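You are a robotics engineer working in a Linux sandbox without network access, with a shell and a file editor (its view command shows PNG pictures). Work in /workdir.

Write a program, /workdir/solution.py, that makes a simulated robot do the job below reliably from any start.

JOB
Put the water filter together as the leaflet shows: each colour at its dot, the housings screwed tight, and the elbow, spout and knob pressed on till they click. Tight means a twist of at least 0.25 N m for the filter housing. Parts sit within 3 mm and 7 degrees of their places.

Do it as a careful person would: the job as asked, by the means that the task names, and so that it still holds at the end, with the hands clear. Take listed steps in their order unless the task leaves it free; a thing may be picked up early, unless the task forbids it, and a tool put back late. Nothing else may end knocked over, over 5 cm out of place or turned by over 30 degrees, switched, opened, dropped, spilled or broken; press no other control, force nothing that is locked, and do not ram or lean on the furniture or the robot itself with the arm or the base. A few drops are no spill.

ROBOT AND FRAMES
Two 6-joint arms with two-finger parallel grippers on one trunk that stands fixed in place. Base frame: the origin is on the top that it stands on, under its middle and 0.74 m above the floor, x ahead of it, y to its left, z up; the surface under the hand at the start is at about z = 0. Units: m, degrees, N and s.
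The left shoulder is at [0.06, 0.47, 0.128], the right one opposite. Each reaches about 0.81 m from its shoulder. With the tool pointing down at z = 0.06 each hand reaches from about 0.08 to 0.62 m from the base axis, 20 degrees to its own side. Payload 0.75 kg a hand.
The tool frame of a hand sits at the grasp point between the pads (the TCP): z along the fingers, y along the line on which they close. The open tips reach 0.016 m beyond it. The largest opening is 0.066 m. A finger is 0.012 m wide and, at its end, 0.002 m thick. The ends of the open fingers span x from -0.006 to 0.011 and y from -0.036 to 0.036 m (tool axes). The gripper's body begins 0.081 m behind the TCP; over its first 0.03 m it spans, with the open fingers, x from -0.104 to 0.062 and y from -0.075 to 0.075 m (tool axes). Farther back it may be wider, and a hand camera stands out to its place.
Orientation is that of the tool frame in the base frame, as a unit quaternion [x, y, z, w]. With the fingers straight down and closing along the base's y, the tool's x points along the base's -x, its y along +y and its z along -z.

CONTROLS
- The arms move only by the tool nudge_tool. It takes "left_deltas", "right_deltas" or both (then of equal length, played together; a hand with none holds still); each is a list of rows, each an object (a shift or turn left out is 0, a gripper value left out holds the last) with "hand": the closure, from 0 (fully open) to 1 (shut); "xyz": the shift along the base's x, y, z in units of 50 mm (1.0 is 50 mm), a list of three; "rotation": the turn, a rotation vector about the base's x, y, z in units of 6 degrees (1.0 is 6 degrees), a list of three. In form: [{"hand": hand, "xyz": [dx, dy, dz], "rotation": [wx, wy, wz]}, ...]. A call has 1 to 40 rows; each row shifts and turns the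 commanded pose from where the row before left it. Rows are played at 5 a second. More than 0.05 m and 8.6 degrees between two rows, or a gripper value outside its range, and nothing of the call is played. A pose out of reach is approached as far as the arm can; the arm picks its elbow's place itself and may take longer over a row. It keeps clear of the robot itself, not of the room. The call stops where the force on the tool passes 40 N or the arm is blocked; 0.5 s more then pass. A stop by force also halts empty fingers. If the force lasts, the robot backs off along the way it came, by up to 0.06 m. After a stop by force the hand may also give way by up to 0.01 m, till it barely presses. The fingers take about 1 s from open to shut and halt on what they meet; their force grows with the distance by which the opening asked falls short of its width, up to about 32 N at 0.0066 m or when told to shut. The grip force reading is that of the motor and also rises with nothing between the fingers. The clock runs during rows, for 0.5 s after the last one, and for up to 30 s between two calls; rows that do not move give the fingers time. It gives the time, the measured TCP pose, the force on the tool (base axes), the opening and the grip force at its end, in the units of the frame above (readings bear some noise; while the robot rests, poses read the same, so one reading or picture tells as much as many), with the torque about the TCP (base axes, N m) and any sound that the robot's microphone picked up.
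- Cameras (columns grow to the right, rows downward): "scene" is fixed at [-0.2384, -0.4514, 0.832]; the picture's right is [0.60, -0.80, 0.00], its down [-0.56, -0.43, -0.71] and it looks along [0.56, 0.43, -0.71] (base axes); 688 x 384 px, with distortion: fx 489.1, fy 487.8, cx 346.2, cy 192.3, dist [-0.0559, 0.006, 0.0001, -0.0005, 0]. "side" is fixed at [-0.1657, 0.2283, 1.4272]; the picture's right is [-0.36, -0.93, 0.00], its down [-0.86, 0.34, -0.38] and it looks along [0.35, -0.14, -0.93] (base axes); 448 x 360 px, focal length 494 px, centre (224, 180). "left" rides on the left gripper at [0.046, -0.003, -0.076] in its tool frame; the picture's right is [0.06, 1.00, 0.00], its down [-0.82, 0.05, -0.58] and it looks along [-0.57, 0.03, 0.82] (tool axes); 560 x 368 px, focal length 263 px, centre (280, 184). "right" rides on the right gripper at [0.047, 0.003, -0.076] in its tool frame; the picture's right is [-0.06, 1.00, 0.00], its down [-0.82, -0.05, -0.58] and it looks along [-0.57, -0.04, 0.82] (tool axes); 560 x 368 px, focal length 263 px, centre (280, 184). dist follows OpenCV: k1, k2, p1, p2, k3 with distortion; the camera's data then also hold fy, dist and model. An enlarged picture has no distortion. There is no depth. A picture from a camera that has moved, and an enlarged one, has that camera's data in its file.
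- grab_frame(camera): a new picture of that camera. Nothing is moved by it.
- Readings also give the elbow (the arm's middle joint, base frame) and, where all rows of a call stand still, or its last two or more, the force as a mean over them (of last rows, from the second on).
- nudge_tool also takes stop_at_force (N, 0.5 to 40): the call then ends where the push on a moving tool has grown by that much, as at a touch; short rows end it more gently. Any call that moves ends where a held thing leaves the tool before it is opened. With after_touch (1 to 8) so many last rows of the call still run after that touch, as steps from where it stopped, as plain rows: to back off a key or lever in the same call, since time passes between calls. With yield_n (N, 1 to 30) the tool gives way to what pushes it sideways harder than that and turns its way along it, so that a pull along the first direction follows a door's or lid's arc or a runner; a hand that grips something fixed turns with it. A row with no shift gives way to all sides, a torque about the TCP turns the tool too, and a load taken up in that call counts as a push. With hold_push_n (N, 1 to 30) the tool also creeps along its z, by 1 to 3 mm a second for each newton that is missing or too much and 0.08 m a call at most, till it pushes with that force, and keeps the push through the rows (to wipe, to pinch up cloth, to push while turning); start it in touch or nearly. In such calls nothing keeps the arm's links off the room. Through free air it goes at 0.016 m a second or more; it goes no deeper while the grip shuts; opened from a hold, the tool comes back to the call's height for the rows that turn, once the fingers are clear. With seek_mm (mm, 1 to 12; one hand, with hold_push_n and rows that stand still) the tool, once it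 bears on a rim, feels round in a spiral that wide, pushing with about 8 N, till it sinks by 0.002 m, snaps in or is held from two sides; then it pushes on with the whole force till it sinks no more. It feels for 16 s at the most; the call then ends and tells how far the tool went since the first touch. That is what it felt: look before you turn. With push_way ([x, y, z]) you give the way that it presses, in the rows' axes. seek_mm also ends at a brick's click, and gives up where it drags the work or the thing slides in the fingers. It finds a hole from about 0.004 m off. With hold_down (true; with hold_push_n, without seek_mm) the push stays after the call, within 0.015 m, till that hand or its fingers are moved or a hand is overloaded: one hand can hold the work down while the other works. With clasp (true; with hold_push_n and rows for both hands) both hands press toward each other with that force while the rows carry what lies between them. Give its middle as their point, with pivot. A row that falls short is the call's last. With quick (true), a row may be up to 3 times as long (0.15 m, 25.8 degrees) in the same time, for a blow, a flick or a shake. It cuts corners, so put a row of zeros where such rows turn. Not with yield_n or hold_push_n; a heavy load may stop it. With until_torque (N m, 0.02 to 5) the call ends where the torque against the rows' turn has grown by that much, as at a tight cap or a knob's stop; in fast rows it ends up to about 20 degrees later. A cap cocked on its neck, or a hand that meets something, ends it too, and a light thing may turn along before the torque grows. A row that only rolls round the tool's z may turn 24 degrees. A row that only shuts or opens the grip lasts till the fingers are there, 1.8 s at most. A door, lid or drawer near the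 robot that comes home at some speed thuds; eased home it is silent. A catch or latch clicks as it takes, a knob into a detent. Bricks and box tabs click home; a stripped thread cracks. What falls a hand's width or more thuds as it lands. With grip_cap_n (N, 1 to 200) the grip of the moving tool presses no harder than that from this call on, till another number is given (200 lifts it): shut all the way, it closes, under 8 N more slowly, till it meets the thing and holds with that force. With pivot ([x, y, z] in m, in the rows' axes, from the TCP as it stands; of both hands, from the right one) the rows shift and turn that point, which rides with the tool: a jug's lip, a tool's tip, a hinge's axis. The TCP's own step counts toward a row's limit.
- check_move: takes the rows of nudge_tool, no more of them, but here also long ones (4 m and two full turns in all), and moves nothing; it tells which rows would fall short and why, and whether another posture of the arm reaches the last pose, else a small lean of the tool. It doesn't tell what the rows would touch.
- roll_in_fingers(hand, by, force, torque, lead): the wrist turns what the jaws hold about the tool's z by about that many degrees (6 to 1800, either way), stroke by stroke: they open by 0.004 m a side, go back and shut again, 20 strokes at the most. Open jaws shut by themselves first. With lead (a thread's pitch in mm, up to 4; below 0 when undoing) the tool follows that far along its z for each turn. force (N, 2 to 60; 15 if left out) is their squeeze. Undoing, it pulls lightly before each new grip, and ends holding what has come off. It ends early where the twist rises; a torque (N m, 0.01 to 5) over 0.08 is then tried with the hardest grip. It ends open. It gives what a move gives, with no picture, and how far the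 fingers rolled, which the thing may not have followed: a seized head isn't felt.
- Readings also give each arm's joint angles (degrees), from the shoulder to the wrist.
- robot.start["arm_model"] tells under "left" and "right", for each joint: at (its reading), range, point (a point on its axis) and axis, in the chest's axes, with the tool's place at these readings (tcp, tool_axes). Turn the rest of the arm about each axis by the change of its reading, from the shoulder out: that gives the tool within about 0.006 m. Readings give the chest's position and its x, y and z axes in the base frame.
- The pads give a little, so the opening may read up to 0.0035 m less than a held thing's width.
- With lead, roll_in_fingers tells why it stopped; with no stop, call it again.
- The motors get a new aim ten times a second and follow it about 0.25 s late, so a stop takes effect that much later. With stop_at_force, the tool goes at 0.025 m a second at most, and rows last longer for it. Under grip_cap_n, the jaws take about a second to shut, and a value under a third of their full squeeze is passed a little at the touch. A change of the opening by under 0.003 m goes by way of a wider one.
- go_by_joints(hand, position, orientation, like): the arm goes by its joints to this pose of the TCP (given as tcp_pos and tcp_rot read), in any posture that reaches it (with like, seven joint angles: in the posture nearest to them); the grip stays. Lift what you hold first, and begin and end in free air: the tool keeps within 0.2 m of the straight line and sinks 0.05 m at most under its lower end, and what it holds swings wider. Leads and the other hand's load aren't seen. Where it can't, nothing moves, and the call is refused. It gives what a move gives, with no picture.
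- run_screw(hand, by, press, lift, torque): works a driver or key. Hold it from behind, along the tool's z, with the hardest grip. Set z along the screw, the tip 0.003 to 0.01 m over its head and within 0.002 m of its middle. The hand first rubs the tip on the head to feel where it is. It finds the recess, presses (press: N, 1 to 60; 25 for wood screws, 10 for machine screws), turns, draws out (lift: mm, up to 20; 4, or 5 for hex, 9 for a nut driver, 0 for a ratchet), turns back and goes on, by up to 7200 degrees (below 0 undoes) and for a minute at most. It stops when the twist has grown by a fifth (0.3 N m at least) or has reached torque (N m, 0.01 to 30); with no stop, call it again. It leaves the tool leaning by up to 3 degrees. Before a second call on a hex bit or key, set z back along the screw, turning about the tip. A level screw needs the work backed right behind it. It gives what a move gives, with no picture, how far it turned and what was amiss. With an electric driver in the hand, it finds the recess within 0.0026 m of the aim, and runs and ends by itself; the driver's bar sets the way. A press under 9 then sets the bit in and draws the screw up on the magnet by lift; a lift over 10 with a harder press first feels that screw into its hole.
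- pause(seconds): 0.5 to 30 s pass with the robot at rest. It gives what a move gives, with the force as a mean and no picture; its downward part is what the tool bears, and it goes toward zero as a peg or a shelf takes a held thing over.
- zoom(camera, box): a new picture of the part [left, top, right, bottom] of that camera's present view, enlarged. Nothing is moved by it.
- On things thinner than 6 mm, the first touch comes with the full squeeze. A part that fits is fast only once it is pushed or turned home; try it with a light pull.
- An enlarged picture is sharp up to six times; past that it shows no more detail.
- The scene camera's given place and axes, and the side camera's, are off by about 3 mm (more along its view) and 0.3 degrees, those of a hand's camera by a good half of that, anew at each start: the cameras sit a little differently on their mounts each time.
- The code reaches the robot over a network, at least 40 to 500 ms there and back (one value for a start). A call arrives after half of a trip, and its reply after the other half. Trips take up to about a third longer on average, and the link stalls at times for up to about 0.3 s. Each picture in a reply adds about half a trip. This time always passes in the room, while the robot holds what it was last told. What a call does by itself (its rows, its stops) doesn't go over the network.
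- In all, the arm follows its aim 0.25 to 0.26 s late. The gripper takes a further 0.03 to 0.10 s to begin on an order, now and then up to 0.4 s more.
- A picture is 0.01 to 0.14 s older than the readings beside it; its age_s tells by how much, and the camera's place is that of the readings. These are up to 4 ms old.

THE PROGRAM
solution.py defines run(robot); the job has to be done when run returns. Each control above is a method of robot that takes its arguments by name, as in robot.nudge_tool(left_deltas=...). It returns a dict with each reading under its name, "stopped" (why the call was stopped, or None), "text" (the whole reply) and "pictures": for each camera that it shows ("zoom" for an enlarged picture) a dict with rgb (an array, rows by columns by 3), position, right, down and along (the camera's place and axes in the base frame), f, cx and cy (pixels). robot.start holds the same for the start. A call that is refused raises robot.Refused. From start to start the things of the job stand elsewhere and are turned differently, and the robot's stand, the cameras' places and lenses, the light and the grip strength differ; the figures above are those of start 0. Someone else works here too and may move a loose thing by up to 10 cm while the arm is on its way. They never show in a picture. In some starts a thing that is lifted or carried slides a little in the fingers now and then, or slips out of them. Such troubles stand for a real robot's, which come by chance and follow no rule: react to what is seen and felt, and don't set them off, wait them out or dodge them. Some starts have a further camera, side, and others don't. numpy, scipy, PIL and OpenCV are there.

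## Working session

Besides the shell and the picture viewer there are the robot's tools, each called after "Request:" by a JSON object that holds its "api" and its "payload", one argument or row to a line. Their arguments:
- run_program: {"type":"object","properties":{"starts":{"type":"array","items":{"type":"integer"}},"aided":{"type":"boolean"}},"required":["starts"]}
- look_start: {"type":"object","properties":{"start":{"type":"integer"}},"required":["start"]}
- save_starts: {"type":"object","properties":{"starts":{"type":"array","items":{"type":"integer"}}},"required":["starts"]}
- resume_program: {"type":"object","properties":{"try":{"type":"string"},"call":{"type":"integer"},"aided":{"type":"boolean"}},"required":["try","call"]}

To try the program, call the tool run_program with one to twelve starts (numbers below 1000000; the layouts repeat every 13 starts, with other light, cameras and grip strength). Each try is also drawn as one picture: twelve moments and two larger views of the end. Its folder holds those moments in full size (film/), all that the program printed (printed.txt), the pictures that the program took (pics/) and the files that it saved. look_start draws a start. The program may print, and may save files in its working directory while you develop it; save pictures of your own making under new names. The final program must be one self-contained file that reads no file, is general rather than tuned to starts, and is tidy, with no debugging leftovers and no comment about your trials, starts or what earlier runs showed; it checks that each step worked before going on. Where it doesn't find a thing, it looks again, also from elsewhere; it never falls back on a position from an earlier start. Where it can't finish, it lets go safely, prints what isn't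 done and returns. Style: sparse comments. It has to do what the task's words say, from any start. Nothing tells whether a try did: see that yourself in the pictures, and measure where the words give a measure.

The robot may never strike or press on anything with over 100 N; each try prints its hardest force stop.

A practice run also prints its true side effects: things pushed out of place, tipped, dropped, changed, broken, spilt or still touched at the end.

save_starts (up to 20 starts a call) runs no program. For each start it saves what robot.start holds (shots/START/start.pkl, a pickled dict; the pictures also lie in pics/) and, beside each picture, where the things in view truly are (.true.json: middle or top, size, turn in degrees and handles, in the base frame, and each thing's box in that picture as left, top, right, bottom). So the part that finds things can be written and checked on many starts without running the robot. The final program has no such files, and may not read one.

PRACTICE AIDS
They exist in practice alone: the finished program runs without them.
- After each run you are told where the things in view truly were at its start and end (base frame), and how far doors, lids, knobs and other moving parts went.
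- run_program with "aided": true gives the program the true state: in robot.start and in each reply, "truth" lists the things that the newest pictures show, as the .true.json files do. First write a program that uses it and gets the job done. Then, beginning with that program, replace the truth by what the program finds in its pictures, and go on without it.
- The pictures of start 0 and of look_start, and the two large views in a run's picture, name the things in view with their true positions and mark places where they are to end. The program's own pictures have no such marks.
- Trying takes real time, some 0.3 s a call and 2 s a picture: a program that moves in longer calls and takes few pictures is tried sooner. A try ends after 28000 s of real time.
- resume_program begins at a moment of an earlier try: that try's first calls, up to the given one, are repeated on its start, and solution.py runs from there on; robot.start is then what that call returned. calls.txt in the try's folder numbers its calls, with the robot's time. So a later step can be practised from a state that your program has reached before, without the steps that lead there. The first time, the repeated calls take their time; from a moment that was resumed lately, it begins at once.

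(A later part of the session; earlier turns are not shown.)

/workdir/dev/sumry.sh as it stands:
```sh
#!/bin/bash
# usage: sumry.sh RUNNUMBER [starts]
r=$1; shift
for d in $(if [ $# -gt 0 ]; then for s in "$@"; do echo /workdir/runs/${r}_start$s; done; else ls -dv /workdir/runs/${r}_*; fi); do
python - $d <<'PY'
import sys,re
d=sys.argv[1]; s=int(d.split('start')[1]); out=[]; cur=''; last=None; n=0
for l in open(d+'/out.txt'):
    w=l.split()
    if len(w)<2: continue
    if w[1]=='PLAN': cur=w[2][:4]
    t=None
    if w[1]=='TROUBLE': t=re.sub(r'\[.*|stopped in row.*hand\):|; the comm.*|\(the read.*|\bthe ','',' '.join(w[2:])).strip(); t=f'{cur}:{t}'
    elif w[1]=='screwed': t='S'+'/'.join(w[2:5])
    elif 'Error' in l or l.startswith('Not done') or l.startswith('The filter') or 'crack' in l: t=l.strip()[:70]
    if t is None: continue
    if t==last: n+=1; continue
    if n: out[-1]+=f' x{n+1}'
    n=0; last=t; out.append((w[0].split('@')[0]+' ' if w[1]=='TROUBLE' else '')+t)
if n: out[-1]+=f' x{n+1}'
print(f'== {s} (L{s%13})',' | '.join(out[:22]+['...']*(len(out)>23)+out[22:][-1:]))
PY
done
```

Request:
{"api": "run_program", "payload": {
  "starts": [40,41,42,43,44,45,46,47,48,49,50,51]
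}}

```text
start 40: the program ran to its end; ended at 1408 s after 1185 calls; force stops 0; side effects: none; picture: runs/041_start40/film.png
truly, at the start (base frame, m): filter base middle [0.405, 0.015, 0.043], turned -90.0 degrees; housing seal middle [0.157, 0.114, 0.003], turned 165.0 degrees; cartridge washer middle [0.493, 0.211, 0.015], turned 81.0 degrees; sediment cartridge middle [0.502, 0.307, 0.043], turned -86.0 degrees; cartridge cap middle [0.122, -0.162, 0.006], turned 111.0 degrees; housing seal middle [0.261, 0.208, 0.015], turned -63.0 degrees; cartridge washer middle [0.416, 0.292, 0.015], turned -12.0 degrees; carbon cartridge middle [0.43, 0.396, 0.043], turned -85.0 degrees; cartridge cap middle [0.346, -0.473, 0.006], turned 174.0 degrees; housing seal middle [0.274, 0.11, 0.015], turned -153.0 degrees; cartridge washer middle [0.102, 0.226, 0.003], turned 176.0 degrees; mineral cartridge middle [0.17, 0.209, 0.031], turned -23.0 degrees; cartridge cap middle [0.529, -0.349, 0.013], turned 129.0 degrees; flow limiter middle [0.202, -0.027, 0.009], turned -26.0 degrees; check valve middle [0.235, -0.239, 0.021], turned -54.0 degrees; filter housing middle [0.45, -0.175, 0.057], turned -90.0 degrees
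truly, at the end (base frame, m): filter base middle [0.405, 0.015, 0.043], turned -90.0 degrees; housing seal middle [0.436, -0.07, 0.04], turned 135.0 degrees; cartridge washer middle [0.435, 0.015, 0.054], turned 65.0 degrees; sediment cartridge middle [0.434, 0.101, 0.088], turned -116.0 degrees; cartridge cap middle [0.434, 0.101, 0.118], turned 170.0 degrees; housing seal middle [0.435, 0.015, 0.04], turned -62.0 degrees; cartridge washer middle [0.435, 0.1, 0.054], turned -31.0 degrees; carbon cartridge middle [0.435, 0.016, 0.088], turned -115.0 degrees; cartridge cap middle [0.435, -0.069, 0.118], turned -124.0 degrees; housing seal middle [0.435, 0.101, 0.04], turned -139.0 degrees; cartridge washer middle [0.435, -0.069, 0.054], turned 132.0 degrees; mineral cartridge middle [0.435, -0.069, 0.088], turned -84.0 degrees; cartridge cap middle [0.435, 0.016, 0.118], turned 179.0 degrees; filter housing middle [0.435, -0.069, 0.087], turned -106.0 degrees; filter housing middle [0.435, 0.101, 0.087], turned -38.0 degrees; filter housing middle [0.435, 0.016, 0.087], turned -84.0 degrees
None cpu 96

start 41: the program ran to its end; ended at 1428 s after 1079 calls; force stops 0; side effects: none; picture: runs/041_start41/film.png
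truly, at the start (base frame, m): filter base middle [0.388, 0.036, 0.043], turned -95.0 degrees; housing seal middle [0.413, 0.385, 0.015], turned -175.0 degrees; cartridge washer middle [0.083, 0.054, 0.003], turned 156.0 degrees; sediment cartridge middle [0.382, 0.221, 0.043], turned 101.0 degrees; cartridge cap middle [0.149, -0.063, 0.013], turned -21.0 degrees; housing seal middle [0.04, 0.314, 0.003], turned 167.0 degrees; cartridge washer middle [0.274, 0.145, 0.015], turned 22.0 degrees; carbon cartridge middle [0.463, 0.318, 0.043], turned 96.0 degrees; cartridge cap middle [0.232, -0.441, 0.006], turned -150.0 degrees; housing seal middle [0.201, 0.278, 0.015], turned 4.0 degrees; cartridge washer middle [0.209, 0.36, 0.015], turned 121.0 degrees; mineral cartridge middle [0.258, 0.442, 0.031], turned 89.0 degrees; cartridge cap middle [0.159, -0.337, 0.015], turned -155.0 degrees; flow limiter middle [0.277, -0.071, 0.021], turned -144.0 degrees; check valve middle [0.371, -0.143, 0.021], turned -82.0 degrees; filter housing middle [0.264, -0.186, 0.057], turned 18.0 degrees
truly, at the end (base frame, m): filter base middle [0.385, 0.035, 0.043], turned -96.0 degrees; housing seal middle [0.415, 0.032, 0.04], turned 179.0 degrees; cartridge washer middle [0.406, -0.053, 0.054], turned 161.0 degrees; sediment cartridge middle [0.423, 0.116, 0.088], turned 96.0 degrees; cartridge cap middle [0.423, 0.115, 0.118], turned 95.0 degrees; housing seal middle [0.406, -0.053, 0.04], turned 21.0 degrees; cartridge washer middle [0.423, 0.116, 0.054], turned 28.0 degrees; carbon cartridge middle [0.414, 0.032, 0.088], turned 60.0 degrees; cartridge cap middle [0.413, 0.031, 0.118], turned 128.0 degrees; housing seal middle [0.423, 0.116, 0.04], turned 28.0 degrees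; cartridge washer middle [0.414, 0.031, 0.054], turned -174.0 degrees; mineral cartridge middle [0.405, -0.053, 0.088], turned -36.0 degrees; cartridge cap middle [0.405, -0.053, 0.118], turned 43.0 degrees; filter housing middle [0.423, 0.116, 0.087], turned 42.0 degrees; filter housing middle [0.414, 0.032, 0.087], turned 50.0 degrees; filter housing middle [0.406, -0.053, 0.087], turned 102.0 degrees
None cpu 85

start 42: the program ran to its end; ended at 2042 s after 1204 calls; force stops 0; side effects: none; picture: runs/041_start42/film.png
truly, at the start (base frame, m): filter base middle [0.405, 0.015, 0.043], turned -90.0 degrees; housing seal middle [0.249, 0.204, 0.015], turned 147.0 degrees; cartridge washer middle [0.335, 0.492, 0.003], turned 30.0 degrees; sediment cartridge middle [0.249, 0.299, 0.043], turned -38.0 degrees; cartridge cap middle [0.23, -0.167, 0.018], turned -179.0 degrees; housing seal middle [0.2, 0.11, 0.01], turned -152.0 degrees; cartridge washer middle [0.339, 0.271, 0.015], turned -102.0 degrees; carbon cartridge middle [0.495, 0.473, 0.018], turned -180.0 degrees; cartridge cap middle [0.562, -0.43, 0.006], turned -150.0 degrees; housing seal middle [0.194, 0.379, 0.009], turned 49.0 degrees; cartridge washer middle [0.571, 0.282, 0.003], turned -88.0 degrees; mineral cartridge middle [0.541, 0.366, 0.031], turned -170.0 degrees; cartridge cap middle [0.275, -0.383, 0.018], turned 150.0 degrees; flow limiter middle [0.499, 0.232, 0.021], turned -5.0 degrees; filter housing middle [0.45, -0.175, 0.057], turned -90.0 degrees; filter housing middle [0.388, -0.258, 0.057], turned -60.0 degrees
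truly, at the end (base frame, m): filter base middle [0.405, 0.015, 0.043], turned -92.0 degrees; housing seal middle [0.438, 0.099, 0.04], turned 145.0 degrees; cartridge washer middle [0.433, -0.071, 0.054], turned -80.0 degrees; sediment cartridge middle [0.437, 0.099, 0.088], turned 57.0 degrees; cartridge cap middle [0.437, 0.099, 0.118], turned -151.0 degrees; housing seal middle [0.434, 0.014, 0.04], turned -25.0 degrees; cartridge washer middle [0.437, 0.099, 0.054], turned -105.0 degrees; carbon cartridge middle [0.435, 0.014, 0.088], turned -15.0 degrees; cartridge cap middle [0.435, 0.015, 0.118], turned -77.0 degrees; housing seal middle [0.433, -0.07, 0.04], turned 71.0 degrees; cartridge washer middle [0.435, 0.015, 0.054], turned -123.0 degrees; mineral cartridge middle [0.433, -0.07, 0.088], turned 112.0 degrees; cartridge cap middle [0.432, -0.07, 0.118], turned 179.0 degrees; filter housing middle [0.435, 0.014, 0.087], turned -70.0 degrees; filter housing middle [0.438, 0.099, 0.087], turned -37.0 degrees; filter housing middle [0.433, -0.071, 0.087], turned -70.0 degrees
None cpu 82

start 43: the program ran to its end; ended at 1593 s after 1172 calls; force stops 0; side effects: none; picture: runs/041_start43/film.png
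truly, at the start (base frame, m): filter base middle [0.355, 0.015, 0.043], turned -90.0 degrees; housing seal middle [0.157, 0.081, 0.012], turned -7.0 degrees; cartridge washer middle [0.39, 0.285, 0.015], turned 82.0 degrees; sediment cartridge middle [0.338, 0.348, 0.043], turned 134.0 degrees; cartridge cap middle [0.151, -0.345, 0.013], turned 169.0 degrees; housing seal middle [0.156, 0.297, 0.011], turned 43.0 degrees; cartridge washer middle [0.545, 0.262, 0.003], turned -139.0 degrees; carbon cartridge middle [0.109, 0.16, 0.018], turned -89.0 degrees; cartridge cap middle [0.159, -0.084, 0.015], turned 177.0 degrees; housing seal middle [0.251, 0.434, 0.01], turned 3.0 degrees; cartridge washer middle [0.316, 0.425, 0.01], turned 147.0 degrees; mineral cartridge middle [0.476, 0.468, 0.018], turned -12.0 degrees; cartridge cap middle [0.576, -0.27, 0.006], turned -87.0 degrees; flow limiter middle [0.243, -0.014, 0.021], turned -16.0 degrees; check valve middle [0.289, 0.22, 0.021], turned -49.0 degrees; filter housing middle [0.4, -0.175, 0.057], turned -90.0 degrees
truly, at the end (base frame, m): filter base middle [0.356, 0.015, 0.043], turned -90.0 degrees; housing seal middle [0.386, 0.016, 0.04], turned 131.0 degrees; cartridge washer middle [0.386, 0.101, 0.054], turned 54.0 degrees; sediment cartridge middle [0.386, 0.101, 0.088], turned 121.0 degrees; cartridge cap middle [0.386, -0.069, 0.118], turned 86.0 degrees; housing seal middle [0.387, -0.069, 0.04], turned 174.0 degrees; cartridge washer middle [0.386, -0.069, 0.054], turned -17.0 degrees; carbon cartridge middle [0.386, 0.016, 0.088], turned 73.0 degrees; cartridge cap middle [0.386, 0.101, 0.118], turned -58.0 degrees; housing seal middle [0.385, 0.1, 0.04], turned -137.0 degrees; cartridge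 washer middle [0.386, 0.015, 0.054], turned 19.0 degrees; mineral cartridge middle [0.386, -0.07, 0.088], turned -95.0 degrees; cartridge cap middle [0.386, 0.016, 0.118], turned -177.0 degrees; filter housing middle [0.386, 0.015, 0.087], turned -83.0 degrees; filter housing middle [0.386, 0.1, 0.087], turned -147.0 degrees; filter housing middle [0.386, -0.07, 0.087], turned -133.0 degrees
None cpu 86

start 44: the program ran to its end; ended at 1510 s after 1210 calls; force stops 0; side effects: none; picture: runs/041_start44/film.png
truly, at the start (base frame, m): filter base middle [0.405, 0.015, 0.043], turned -90.0 degrees; housing seal middle [0.421, 0.411, 0.015], turned -74.0 degrees; cartridge washer middle [0.27, 0.14, 0.015], turned -25.0 degrees; sediment cartridge middle [0.46, 0.32, 0.043], turned -90.0 degrees; cartridge cap middle [0.17, -0.09, 0.006], turned -130.0 degrees; housing seal middle [0.194, 0.37, 0.009], turned -3.0 degrees; cartridge washer middle [0.263, 0.225, 0.015], turned -105.0 degrees; carbon cartridge middle [0.437, 0.22, 0.043], turned -116.0 degrees; cartridge cap middle [0.21, -0.197, 0.016], turned -42.0 degrees; housing seal middle [0.286, 0.466, 0.003], turned 117.0 degrees; cartridge washer middle [0.51, 0.285, 0.015], turned -70.0 degrees; mineral cartridge middle [0.532, 0.424, 0.031], turned -26.0 degrees; cartridge cap middle [0.389, -0.471, 0.006], turned 51.0 degrees; check valve middle [0.197, 0.186, 0.009], turned 81.0 degrees; filter housing middle [0.437, -0.178, 0.057], turned 5.0 degrees; filter housing middle [0.575, -0.288, 0.027], turned -92.0 degrees
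truly, at the end (base frame, m): filter base middle [0.398, 0.011, 0.043], turned -93.0 degrees; housing seal middle [0.433, 0.095, 0.04], turned -104.0 degrees; cartridge washer middle [0.433, 0.094, 0.054], turned -14.0 degrees; sediment cartridge middle [0.433, 0.094, 0.088], turned -125.0 degrees; cartridge cap middle [0.432, 0.095, 0.118], turned -105.0 degrees; housing seal middle [0.422, -0.076, 0.04], turned -27.0 degrees; cartridge washer middle [0.428, 0.009, 0.054], turned -108.0 degrees; carbon cartridge middle [0.427, 0.009, 0.088], turned -135.0 degrees; cartridge cap middle [0.422, -0.076, 0.118], turned -164.0 degrees; housing seal middle [0.428, 0.009, 0.04], turned 70.0 degrees; cartridge washer middle [0.423, -0.075, 0.054], turned -85.0 degrees; mineral cartridge middle [0.423, -0.075, 0.088], turned -120.0 degrees; cartridge cap middle [0.428, 0.01, 0.118], turned 152.0 degrees; filter housing middle [0.428, 0.009, 0.087], turned -22.0 degrees; filter housing middle [0.423, -0.075, 0.087], turned 39.0 degrees; filter housing middle [0.433, 0.094, 0.087], turned 87.0 degrees
None cpu 101

start 45: the program ran to its end; ended at 976 s after 774 calls; force stops 0; side effects: none; picture: runs/041_start45/film.png
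truly, at the start (base frame, m): filter base middle [0.355, 0.015, 0.043], turned -90.0 degrees; housing seal middle [0.1, 0.147, 0.003], turned 152.0 degrees; cartridge washer middle [0.183, 0.469, 0.003], turned -44.0 degrees; sediment cartridge middle [0.12, 0.349, 0.031], turned -134.0 degrees; cartridge cap middle [0.311, -0.234, 0.018], turned -139.0 degrees; housing seal middle [0.218, 0.024, 0.015], turned -7.0 degrees; cartridge washer middle [0.396, 0.299, 0.015], turned -117.0 degrees; carbon cartridge middle [0.515, 0.45, 0.018], turned 123.0 degrees; cartridge cap middle [0.215, -0.192, 0.018], turned -19.0 degrees; housing seal middle [0.244, 0.307, 0.015], turned -2.0 degrees; cartridge washer middle [0.249, 0.472, 0.003], turned -129.0 degrees; mineral cartridge middle [0.496, 0.343, 0.031], turned -83.0 degrees; cartridge cap middle [0.068, -0.273, 0.006], turned 134.0 degrees; flow limiter middle [0.257, 0.082, 0.021], turned -59.0 degrees; check valve middle [0.455, -0.076, 0.021], turned -92.0 degrees; filter housing middle [0.4, -0.175, 0.057], turned -90.0 degrees
truly, at the end (base frame, m): filter base middle [0.355, 0.015, 0.043], turned -90.0 degrees; housing seal middle [0.385, 0.015, 0.041], turned 167.0 degrees; cartridge washer middle [0.385, -0.07, 0.054], turned -179.0 degrees; sediment cartridge middle [0.385, 0.1, 0.088], turned -43.0 degrees; cartridge cap middle [0.311, -0.234, 0.018], turned -139.0 degrees; housing seal middle [0.386, 0.1, 0.041], turned 23.0 degrees; cartridge washer middle [0.386, 0.099, 0.054], turned -133.0 degrees; carbon cartridge middle [0.483, 0.043, 0.018], turned -1.0 degrees; cartridge cap middle [0.215, -0.192, 0.018], turned -20.0 degrees; housing seal middle [0.385, -0.07, 0.041], turned -70.0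 degrees; cartridge washer middle [0.385, 0.015, 0.054], turned -161.0 degrees; mineral cartridge middle [0.385, -0.07, 0.088], turned -143.0 degrees; cartridge cap middle [0.068, -0.273, 0.006], turned 134.0 degrees; flow limiter middle [0.257, 0.082, 0.021], turned -59.0 degrees; check valve middle [0.455, -0.076, 0.021], turned -93.0 degrees; filter housing middle [0.4, -0.175, 0.057], turned -90.0 degrees
None cpu 85

start 46: the program ran to its end; ended at 1633 s after 1238 calls; force stops 0; side effects: none; picture: runs/041_start46/film.png
truly, at the start (base frame, m): filter base middle [0.384, 0.12, 0.043], turned -99.0 degrees; housing seal middle [0.248, 0.177, 0.015], turned -5.0 degrees; cartridge washer middle [0.157, -0.106, 0.003], turned 145.0 degrees; sediment cartridge middle [0.461, 0.374, 0.043], turned -176.0 degrees; cartridge cap middle [0.249, 0.069, 0.018], turned 160.0 degrees; housing seal middle [0.318, 0.469, 0.003], turned -10.0 degrees; cartridge washer middle [0.208, 0.407, 0.011], turned 40.0 degrees; carbon cartridge middle [0.491, 0.464, 0.031], turned -53.0 degrees; cartridge cap middle [0.373, -0.416, 0.006], turned 16.0 degrees; housing seal middle [0.52, 0.298, 0.013], turned 175.0 degrees; cartridge washer middle [0.607, 0.324, 0.003], turned 88.0 degrees; mineral cartridge middle [0.236, 0.329, 0.043], turned -33.0 degrees; cartridge cap middle [0.269, -0.238, 0.018], turned -107.0 degrees; flow limiter middle [0.311, 0.376, 0.021], turned 152.0 degrees; check valve middle [0.158, -0.224, 0.007], turned -56.0 degrees; filter housing middle [0.476, -0.175, 0.057], turned 93.0 degrees
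truly, at the end (base frame, m): filter base middle [0.38, 0.119, 0.043], turned -101.0 degrees; housing seal middle [0.426, 0.196, 0.04], turned 15.0 degrees; cartridge washer middle [0.409, 0.114, 0.054], turned -165.0 degrees; sediment cartridge middle [0.426, 0.197, 0.088], turned 157.0 degrees; cartridge cap middle [0.426, 0.197, 0.118], turned 176.0 degrees; housing seal middle [0.409, 0.113, 0.04], turned -82.0 degrees; cartridge washer middle [0.393, 0.03, 0.054], turned -110.0 degrees; carbon cartridge middle [0.409, 0.114, 0.088], turned -94.0 degrees; cartridge cap middle [0.409, 0.114, 0.118], turned 65.0 degrees; housing seal middle [0.393, 0.03, 0.04], turned 134.0 degrees; cartridge washer middle [0.426, 0.197, 0.054], turned -11.0 degrees; mineral cartridge middle [0.393, 0.03, 0.088], turned 0.0 degrees; cartridge cap middle [0.392, 0.03, 0.118], turned 0.0 degrees; filter housing middle [0.41, 0.114, 0.087], turned -178.0 degrees; filter housing middle [0.393, 0.03, 0.087], turned -82.0 degrees; filter housing middle [0.426, 0.197, 0.087], turned -20.0 degrees
None cpu 100

start 47: the program ran to its end; ended at 1649 s after 1317 calls; force stops 0; side effects: none; picture: runs/041_start47/film.png
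truly, at the start (base frame, m): filter base middle [0.405, 0.015, 0.043], turned -90.0 degrees; housing seal middle [0.451, 0.354, 0.015], turned 16.0 degrees; cartridge washer middle [0.508, 0.42, 0.012], turned -165.0 degrees; sediment cartridge middle [0.378, 0.221, 0.043], turned 37.0 degrees; cartridge cap middle [0.241, -0.341, 0.018], turned -149.0 degrees; housing seal middle [0.252, 0.138, 0.015], turned 162.0 degrees; cartridge washer middle [0.149, 0.279, 0.003], turned -12.0 degrees; carbon cartridge middle [0.509, 0.283, 0.043], turned 150.0 degrees; cartridge cap middle [0.377, -0.303, 0.018], turned 123.0 degrees; housing seal middle [0.305, 0.383, 0.015], turned 70.0 degrees; cartridge washer middle [0.341, 0.48, 0.003], turned -92.0 degrees; mineral cartridge middle [0.357, 0.296, 0.043], turned 71.0 degrees; cartridge cap middle [0.521, -0.343, 0.015], turned -32.0 degrees; flow limiter middle [0.266, 0.228, 0.021], turned -75.0 degrees; check valve middle [0.242, -0.059, 0.021], turned -65.0 degrees; filter housing middle [0.45, -0.175, 0.057], turned -90.0 degrees
truly, at the end (base frame, m): filter base middle [0.416, 0.017, 0.043], turned -92.0 degrees; housing seal middle [0.449, 0.101, 0.04], turned -15.0 degrees; cartridge washer middle [0.443, -0.069, 0.054], turned -81.0 degrees; sediment cartridge middle [0.449, 0.101, 0.088], turned 35.0 degrees; cartridge cap middle [0.449, 0.1, 0.118], turned -151.0 degrees; housing seal middle [0.446, 0.015, 0.04], turned 175.0 degrees; cartridge washer middle [0.446, 0.016, 0.054], turned 78.0 degrees; carbon cartridge middle [0.446, 0.016, 0.088], turned 134.0 degrees; cartridge cap middle [0.446, 0.016, 0.118], turned -162.0 degrees; housing seal middle [0.444, -0.069, 0.04], turned 9.0 degrees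; cartridge washer middle [0.449, 0.101, 0.054], turned -90.0 degrees; mineral cartridge middle [0.443, -0.069, 0.088], turned 84.0 degrees; cartridge cap middle [0.444, -0.069, 0.118], turned 15.0 degrees; flow limiter middle [0.377, 0.118, 0.054], turned -79.0 degrees; filter housing middle [0.446, 0.016, 0.087], turned -67.0 degrees; filter housing middle [0.449, 0.101, 0.087], turned -23.0 degrees
None cpu 94

start 48: the program ran to its end; ended at 1971 s after 1776 calls; force stops 0; side effects: none; picture: runs/041_start48/film.png
truly, at the start (base frame, m): filter base middle [0.405, 0.015, 0.043], turned -90.0 degrees; housing seal middle [0.432, 0.275, 0.015], turned 4.0 degrees; cartridge washer middle [0.145, -0.081, 0.003], turned -74.0 degrees; sediment cartridge middle [0.287, 0.31, 0.043], turned -5.0 degrees; cartridge cap middle [0.292, -0.17, 0.018], turned 57.0 degrees; housing seal middle [0.135, 0.047, 0.003], turned 54.0 degrees; cartridge washer middle [0.126, 0.295, 0.003], turned -71.0 degrees; carbon cartridge middle [0.498, 0.213, 0.043], turned -75.0 degrees; cartridge cap middle [0.276, -0.058, 0.018], turned 149.0 degrees; housing seal middle [0.245, 0.455, 0.003], turned -92.0 degrees; cartridge washer middle [0.329, 0.46, 0.003], turned -123.0 degrees; mineral cartridge middle [0.19, 0.331, 0.031], turned 127.0 degrees; cartridge cap middle [0.42, -0.381, 0.018], turned 19.0 degrees; flow limiter middle [0.259, -0.236, 0.021], turned -31.0 degrees; check valve middle [0.198, -0.139, 0.007], turned 90.0 degrees; filter housing middle [0.45, -0.175, 0.057], turned -90.0 degrees
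truly, at the end (base frame, m): filter base middle [0.406, 0.016, 0.043], turned -90.0 degrees; housing seal middle [0.435, 0.101, 0.04], turned -25.0 degrees; cartridge washer middle [0.436, 0.016, 0.054], turned -44.0 degrees; sediment cartridge middle [0.435, 0.101, 0.088], turned -19.0 degrees; cartridge cap middle [0.436, 0.016, 0.118], turned 89.0 degrees; housing seal middle [0.437, 0.016, 0.04], turned 100.0 degrees; cartridge washer middle [0.437, -0.069, 0.054], turned -116.0 degrees; carbon cartridge middle [0.436, 0.016, 0.088], turned -104.0 degrees; cartridge cap middle [0.435, 0.1, 0.118], turned -180.0 degrees; housing seal middle [0.437, -0.069, 0.04], turned -78.0 degrees; cartridge washer middle [0.436, 0.101, 0.054], turned -172.0 degrees; mineral cartridge middle [0.437, -0.069, 0.088], turned 51.0 degrees; cartridge cap middle [0.438, -0.069, 0.118], turned 6.0 degrees; check valve middle [0.364, -0.085, 0.054], turned -31.0 degrees; filter housing middle [0.436, 0.016, 0.087], turned -65.0 degrees; filter housing middle [0.436, 0.101, 0.087], turned -145.0 degrees
None cpu 111

start 49: the program ran to its end; ended at 2973 s after 2328 calls; force stops 0; side effects: none; picture: runs/041_start49/film.png
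truly, at the start (base frame, m): filter base middle [0.405, 0.015, 0.043], turned -90.0 degrees; housing seal middle [0.197, 0.149, 0.01], turned 0.0 degrees; cartridge washer middle [0.392, 0.322, 0.015], turned 77.0 degrees; sediment cartridge middle [0.428, 0.457, 0.031], turned 28.0 degrees; cartridge cap middle [0.23, 0.018, 0.018], turned -17.0 degrees; housing seal middle [0.308, 0.32, 0.015], turned -133.0 degrees; cartridge washer middle [0.627, 0.306, 0.003], turned -153.0 degrees; carbon cartridge middle [0.313, 0.451, 0.031], turned 142.0 degrees; cartridge cap middle [0.379, -0.466, 0.006], turned -80.0 degrees; housing seal middle [0.215, 0.404, 0.011], turned -147.0 degrees; cartridge washer middle [0.487, 0.3, 0.015], turned 149.0 degrees; mineral cartridge middle [0.495, 0.221, 0.043], turned 0.0 degrees; cartridge cap middle [0.334, -0.355, 0.018], turned -180.0 degrees; flow limiter middle [0.426, 0.186, 0.021], turned 87.0 degrees; check valve middle [0.349, -0.149, 0.021], turned -119.0 degrees; filter housing middle [0.45, -0.175, 0.057], turned -90.0 degrees
truly, at the end (base frame, m): filter base middle [0.406, 0.015, 0.043], turned -90.0 degrees; housing seal middle [0.436, 0.014, 0.04], turned -40.0 degrees; cartridge washer middle [0.436, 0.1, 0.054], turned 60.0 degrees; sediment cartridge middle [0.436, 0.1, 0.088], turned -18.0 degrees; cartridge cap middle [0.437, 0.1, 0.118], turned 11.0 degrees; housing seal middle [0.436, 0.1, 0.041], turned -148.0 degrees; cartridge washer middle [0.436, -0.07, 0.054], turned 163.0 degrees; carbon cartridge middle [0.436, 0.015, 0.088], turned 96.0 degrees; cartridge cap middle [0.435, -0.076, 0.121], turned -34.0 degrees; housing seal middle [0.436, -0.069, 0.041], turned 47.0 degrees; cartridge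 washer middle [0.436, 0.015, 0.054], turned 134.0 degrees; mineral cartridge middle [0.436, -0.069, 0.088], turned -47.0 degrees; cartridge cap middle [0.436, 0.016, 0.118], turned 165.0 degrees; flow limiter middle [0.426, 0.186, 0.021], turned 87.0 degrees; check valve middle [0.349, -0.149, 0.021], turned -119.0 degrees; filter housing middle [0.438, 0.36, 0.057], turned -132.0 degrees
 below=17))
                 ~~~~~~~~~^^^^^^^^^^^^^^^^^^^^^^^^^^^^^^^^^^^^^^^^^^^^^^^^^^^^^^^^^^^^^^^^^^^^^^^^^^^^^^^^^^^^^
  File "/workdir/dev/sol.py", line 1105, in look
    return self.picture(arm.side)
           ~~~~~~~~~~~~^^^^^^^^^^
  File "/workdir/dev/sol.py", line 1040, in picture
    picture = self.call('grab_frame', camera=camera)['pictures'][camera]
              ~~~~~~~~~^^^^^^^^^^^^^^^^^^^^^^^^^^^^^
  File "solution.py", line 30, in call2
    if time.time()-t0>6200: raise RuntimeError('wall cap')
                            ^^^^^^^^^^^^^^^^^^^^^^^^^^^^^^
RuntimeError: wall cap
 cpu 421

start 50: the program ran to its end; ended at 1552 s after 1284 calls; force stops 0; side effects: none; picture: runs/041_start50/film.png
truly, at the start (base frame, m): filter base middle [0.405, 0.015, 0.043], turned -90.0 degrees; housing seal middle [0.235, 0.477, 0.003], turned 110.0 degrees; cartridge washer middle [0.216, -0.052, 0.015], turned 151.0 degrees; sediment cartridge middle [0.378, 0.213, 0.043], turned -180.0 degrees; cartridge cap middle [0.352, -0.252, 0.018], turned -58.0 degrees; housing seal middle [0.424, 0.314, 0.015], turned -77.0 degrees; cartridge washer middle [0.504, 0.218, 0.015], turned 175.0 degrees; carbon cartridge middle [0.446, 0.45, 0.031], turned 111.0 degrees; cartridge cap middle [0.442, -0.389, 0.016], turned 60.0 degrees; housing seal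 middle [0.533, 0.307, 0.01], turned -88.0 degrees; cartridge washer middle [0.129, 0.337, 0.003], turned 137.0 degrees; mineral cartridge middle [0.372, 0.408, 0.043], turned 29.0 degrees; cartridge cap middle [0.336, -0.332, 0.018], turned -102.0 degrees; flow limiter middle [0.194, 0.1, 0.009], turned 110.0 degrees; check valve middle [0.243, -0.14, 0.021], turned -71.0 degrees; filter housing middle [0.45, -0.175, 0.057], turned -90.0 degrees
truly, at the end (base frame, m): filter base middle [0.409, 0.017, 0.043], turned -91.0 degrees; housing seal middle [0.439, 0.016, 0.04], turned 153.0 degrees; cartridge washer middle [0.44, 0.101, 0.054], turned 179.0 degrees; sediment cartridge middle [0.44, 0.101, 0.088], turned 164.0 degrees; cartridge cap middle [0.438, 0.017, 0.118], turned -121.0 degrees; housing seal middle [0.437, -0.069, 0.04], turned 42.0 degrees; cartridge washer middle [0.438, 0.016, 0.054], turned 160.0 degrees; carbon cartridge middle [0.439, 0.016, 0.088], turned 65.0 degrees; cartridge cap middle [0.437, -0.068, 0.118], turned -179.0 degrees; housing seal middle [0.44, 0.101, 0.04], turned -148.0 degrees; cartridge washer middle [0.437, -0.068, 0.054], turned -148.0 degrees; mineral cartridge middle [0.437, -0.068, 0.088], turned -62.0 degrees; cartridge cap middle [0.44, 0.101, 0.118], turned -26.0 degrees; filter housing middle [0.439, 0.016, 0.087], turned -68.0 degrees; filter housing middle [0.437, -0.069, 0.087], turned 132.0 degrees; filter housing middle [0.44, 0.101, 0.087], turned 40.0 degrees
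None cpu 94

start 51: the program ran to its end; ended at 1982 s after 1552 calls; force stops 0; side effects: wf core2 on the floor; picture: runs/041_start51/film.png
truly, at the start (base frame, m): filter base middle [0.372, -0.05, 0.043], turned 85.0 degrees; housing seal middle [0.474, 0.294, 0.011], turned 110.0 degrees; cartridge washer middle [0.386, 0.126, 0.015], turned -127.0 degrees; sediment cartridge middle [0.436, 0.372, 0.043], turned -6.0 degrees; cartridge cap middle [0.191, -0.209, 0.018], turned -18.0 degrees; housing seal middle [0.241, 0.343, 0.015], turned -161.0 degrees; cartridge washer middle [0.026, 0.204, 0.003], turned -48.0 degrees; carbon cartridge middle [0.28, 0.439, 0.031], turned 15.0 degrees; cartridge cap middle [0.301, -0.312, 0.018], turned -116.0 degrees; housing seal middle [0.275, 0.154, 0.015], turned 53.0 degrees; cartridge washer middle [0.185, 0.459, 0.003], turned 145.0 degrees; mineral cartridge middle [0.137, 0.029, 0.031], turned 111.0 degrees; cartridge cap middle [0.336, -0.399, 0.013], turned -7.0 degrees; flow limiter middle [0.141, 0.227, 0.009], turned 173.0 degrees; check valve middle [0.141, 0.115, 0.009], turned 123.0 degrees; filter housing middle [0.525, -0.238, 0.027], turned 94.0 degrees
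truly, at the end (base frame, m): filter base middle [0.372, -0.05, 0.043], turned 85.0 degrees; housing seal middle [0.349, 0.037, 0.041], turned 47.0 degrees; cartridge washer middle [0.335, -0.132, 0.054], turned -161.0 degrees; sediment cartridge middle [0.335, -0.132, 0.088], turned -10.0 degrees; cartridge cap middle [0.191, -0.209, 0.018], turned -18.0 degrees; housing seal middle [0.343, -0.048, 0.041], turned -166.0 degrees; cartridge washer middle [0.342, -0.047, 0.054], turned -9.0 degrees; carbon cartridge middle [0.342, -0.047, 0.088], turned -17.0 degrees; cartridge cap middle [0.301, -0.312, 0.018], turned -116.0 degrees; housing seal middle [0.336, -0.132, 0.041], turned 19.0 degrees; cartridge washer middle [0.349, 0.037, 0.054], turned 64.0 degrees; mineral cartridge middle [0.12, 0.223, -0.722], turned 64.0 degrees; cartridge cap middle [0.336, -0.399, 0.013], turned -7.0 degrees; flow limiter middle [0.141, 0.229, 0.009], turned 175.0 degrees; check valve middle [0.141, 0.115, 0.009], turned 123.0 degrees; filter housing middle [0.525, -0.238, 0.027], turned 94.0 degrees
None cpu 132
```

```bash
cd /workdir; cp release_040.py solution.py; cd dev; ./sumry.sh 041 | cut -c1-1100; grep -h "TESTDROP\|SHOVE" ../runs/041_*/out.txt | cut -c1-130
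```

```text
== 40 (L1) 430 cap:cap is not where it was | 518 hous:test drop | S0.35/0/10.00 | S0.70/0/-18.00 | S0.37/0/4.00 | The filter is put together.
== 41 (L2) 77 seal:seal is not where it was | S0.59/0/-5.00 | S0.48/0/-13.00 | S0.39/0/-17.00 | 973 spou:test drop | The filter is put together.
== 42 (L3) 320 sedi:test drop | 360 sedi:sediment cartridge is not where it was | S0.62/0/-0.00 | S0.43/0/-17.00 | S0.54/0/-6.00 | The filter is put together.
== 43 (L4) S0.51/0/0.00 | S0.47/0/1.00 | 772 hous:no grip on housing is within reach | S0.48/0/-8.00 | 1073 knob:test drop | The filter is put together.
== 44 (L5) 115 seal:seal is not where it was | S0.49/0/5.00 | S0.42/0/-8.00 | S0.47/0/-9.00 | 1049 elbo:test drop | The filter is put together.
== 45 (L6) 391 carb:test drop | 425 carb:no grip on carbon cartridge is within reach | Not done: carbon cartridge, cap, cap, cap, housing, housing, housing, 
== 46 (L7) 167 seal:seal is not in its seat | 427 cap:cap is not where it was | S0.43/0/1.00 | S0.46/0/-8.00 | S0.58/0/-37.00 | 1029 chec:test drop | The filter is put together.
== 47 (L8) 207 wash:washer is not where it was | 475 cap:test drop | S0.37/0/13.00 | S0.47/0/-4.00 | 939 hous:no grip on housing is within reach | S0.49/0/-5.00 | The filter is put together.
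== 48 (L9) 173 seal:right arm was stopped:  held thing left tool | 256 wash:test drop | S0.60/0/5.00 | S0.48/0/1.00 | 983 hous:housing does not go in x4 | 1303 hous:right arm was stopped:  held thing left tool | 1338 hous:housing is not where it was | S0.36/0/4.00 | 1684 knob:knob is other way up | The filter is put together.
== 49 (L10) 531 hous:test drop | S0.48/0/5.00 | 892 hous:housing does not go in | 1078 hous:no grip on cap is within reach | 1312 hous:no cap is to be seen x5 | if time.time()-t0>6200: raise RuntimeError('wall cap') | RuntimeError: wall cap
== 50 (L11) 89 seal:test drop | 609 hous:right arm was stopped:  held thing left tool | S0.47/0/5.00 | S0.68/0/-13.00 | S0.43/0/4.00 | 1072 flow:test drop | The filter is put together.
== 51 (L12) 425 mine:test drop | 553 mine:no mineral cartridge is to be seen x8 | Not done: mineral cartridge, cap, cap, cap, housing, housing, housing,
516@527 TESTDROP housing [459.9,-92.8,209.8]
971@1303 TESTDROP spout [291.5,-153.3,65.9]
318@508 TESTDROP sediment cartridge [389.3,154.1,114.4]
784@1068 SHOVE right [255.7,-469.6,19.7] [307.7,-468.8,19.7] [0.,0.,-1.]
1071@1463 TESTDROP knob [283.4,5.2,80.4]
1047@1333 TESTDROP elbow [323.8,34.5,100.4]
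389@480 TESTDROP carbon cartridge [414.,84.9,187.5]
500@606 SHOVE left [479.4,164.9,15.5] [478.9,112.9,15.5] [-0.,0.,-1.]
537@658 SHOVE left [478.3,21.3,18.8] [478.1,73.3,18.8] [0.224,-0.129,-0.966]
610@742 SHOVE left [480.,157.7,18.] [476.6,105.8,18.] [-0.,0.,-1.]
648@797 SHOVE right [478.5,14.6,17.2] [478.6,66.6,17.2] [0.25,0.433,-0.866]
686@848 SHOVE left [483.2,148.,15.6] [480.9,96.,15.6] [0.224,0.129,-0.966]
724@899 SHOVE right [478.6,1.5,18.6] [478.9,53.5,18.6] [0.25,0.433,-0.866]
762@950 SHOVE left [477.8,137.3,18.1] [478.9,85.3,18.1] [-0.,0.,-1.]
1027@1382 TESTDROP check valve [292.2,25.1,77.7]
473@540 TESTDROP cap [407.9,82.7,166.9]
951@1201 SHOVE right [333.9,-388.7,20.2] [337.8,-440.5,20.2] [0.,0.,-1.]
254@282 TESTDROP washer [435.1,327.5,42.1]
529@623 TESTDROP housing [452.3,-68.1,208.4]
87@114 TESTDROP seal [444.7,154.5,81.1]
1070@1340 TESTDROP flow limiter [309.,104.1,51.2]
423@538 TESTDROP mineral cartridge [325.8,30.5,150.]
```

```bash
cd /workdir; ls runs | tail -20; wc -l dev/src/*.py
```

```text
039_start32
039_start33
039_start34
039_start35
039_start36
039_start37
040_start38
040_start39
041_start40
041_start41
041_start42
041_start43
041_start44
041_start45
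041_start46
041_start47
041_start48
041_start49
041_start50
041_start51
   100 dev/src/a_geom.py
   207 dev/src/b_shapes.py
   135 dev/src/c_kin.py
   299 dev/src/d_view.py
   250 dev/src/e_arm.py
   162 dev/src/f_rig.py
    62 dev/src/g_find.py
   198 dev/src/g_parts.py
   159 dev/src/h_survey.py
   229 dev/src/i_plan.py
   214 dev/src/j_handle.py
   290 dev/src/k_job.py
  2305 total
```

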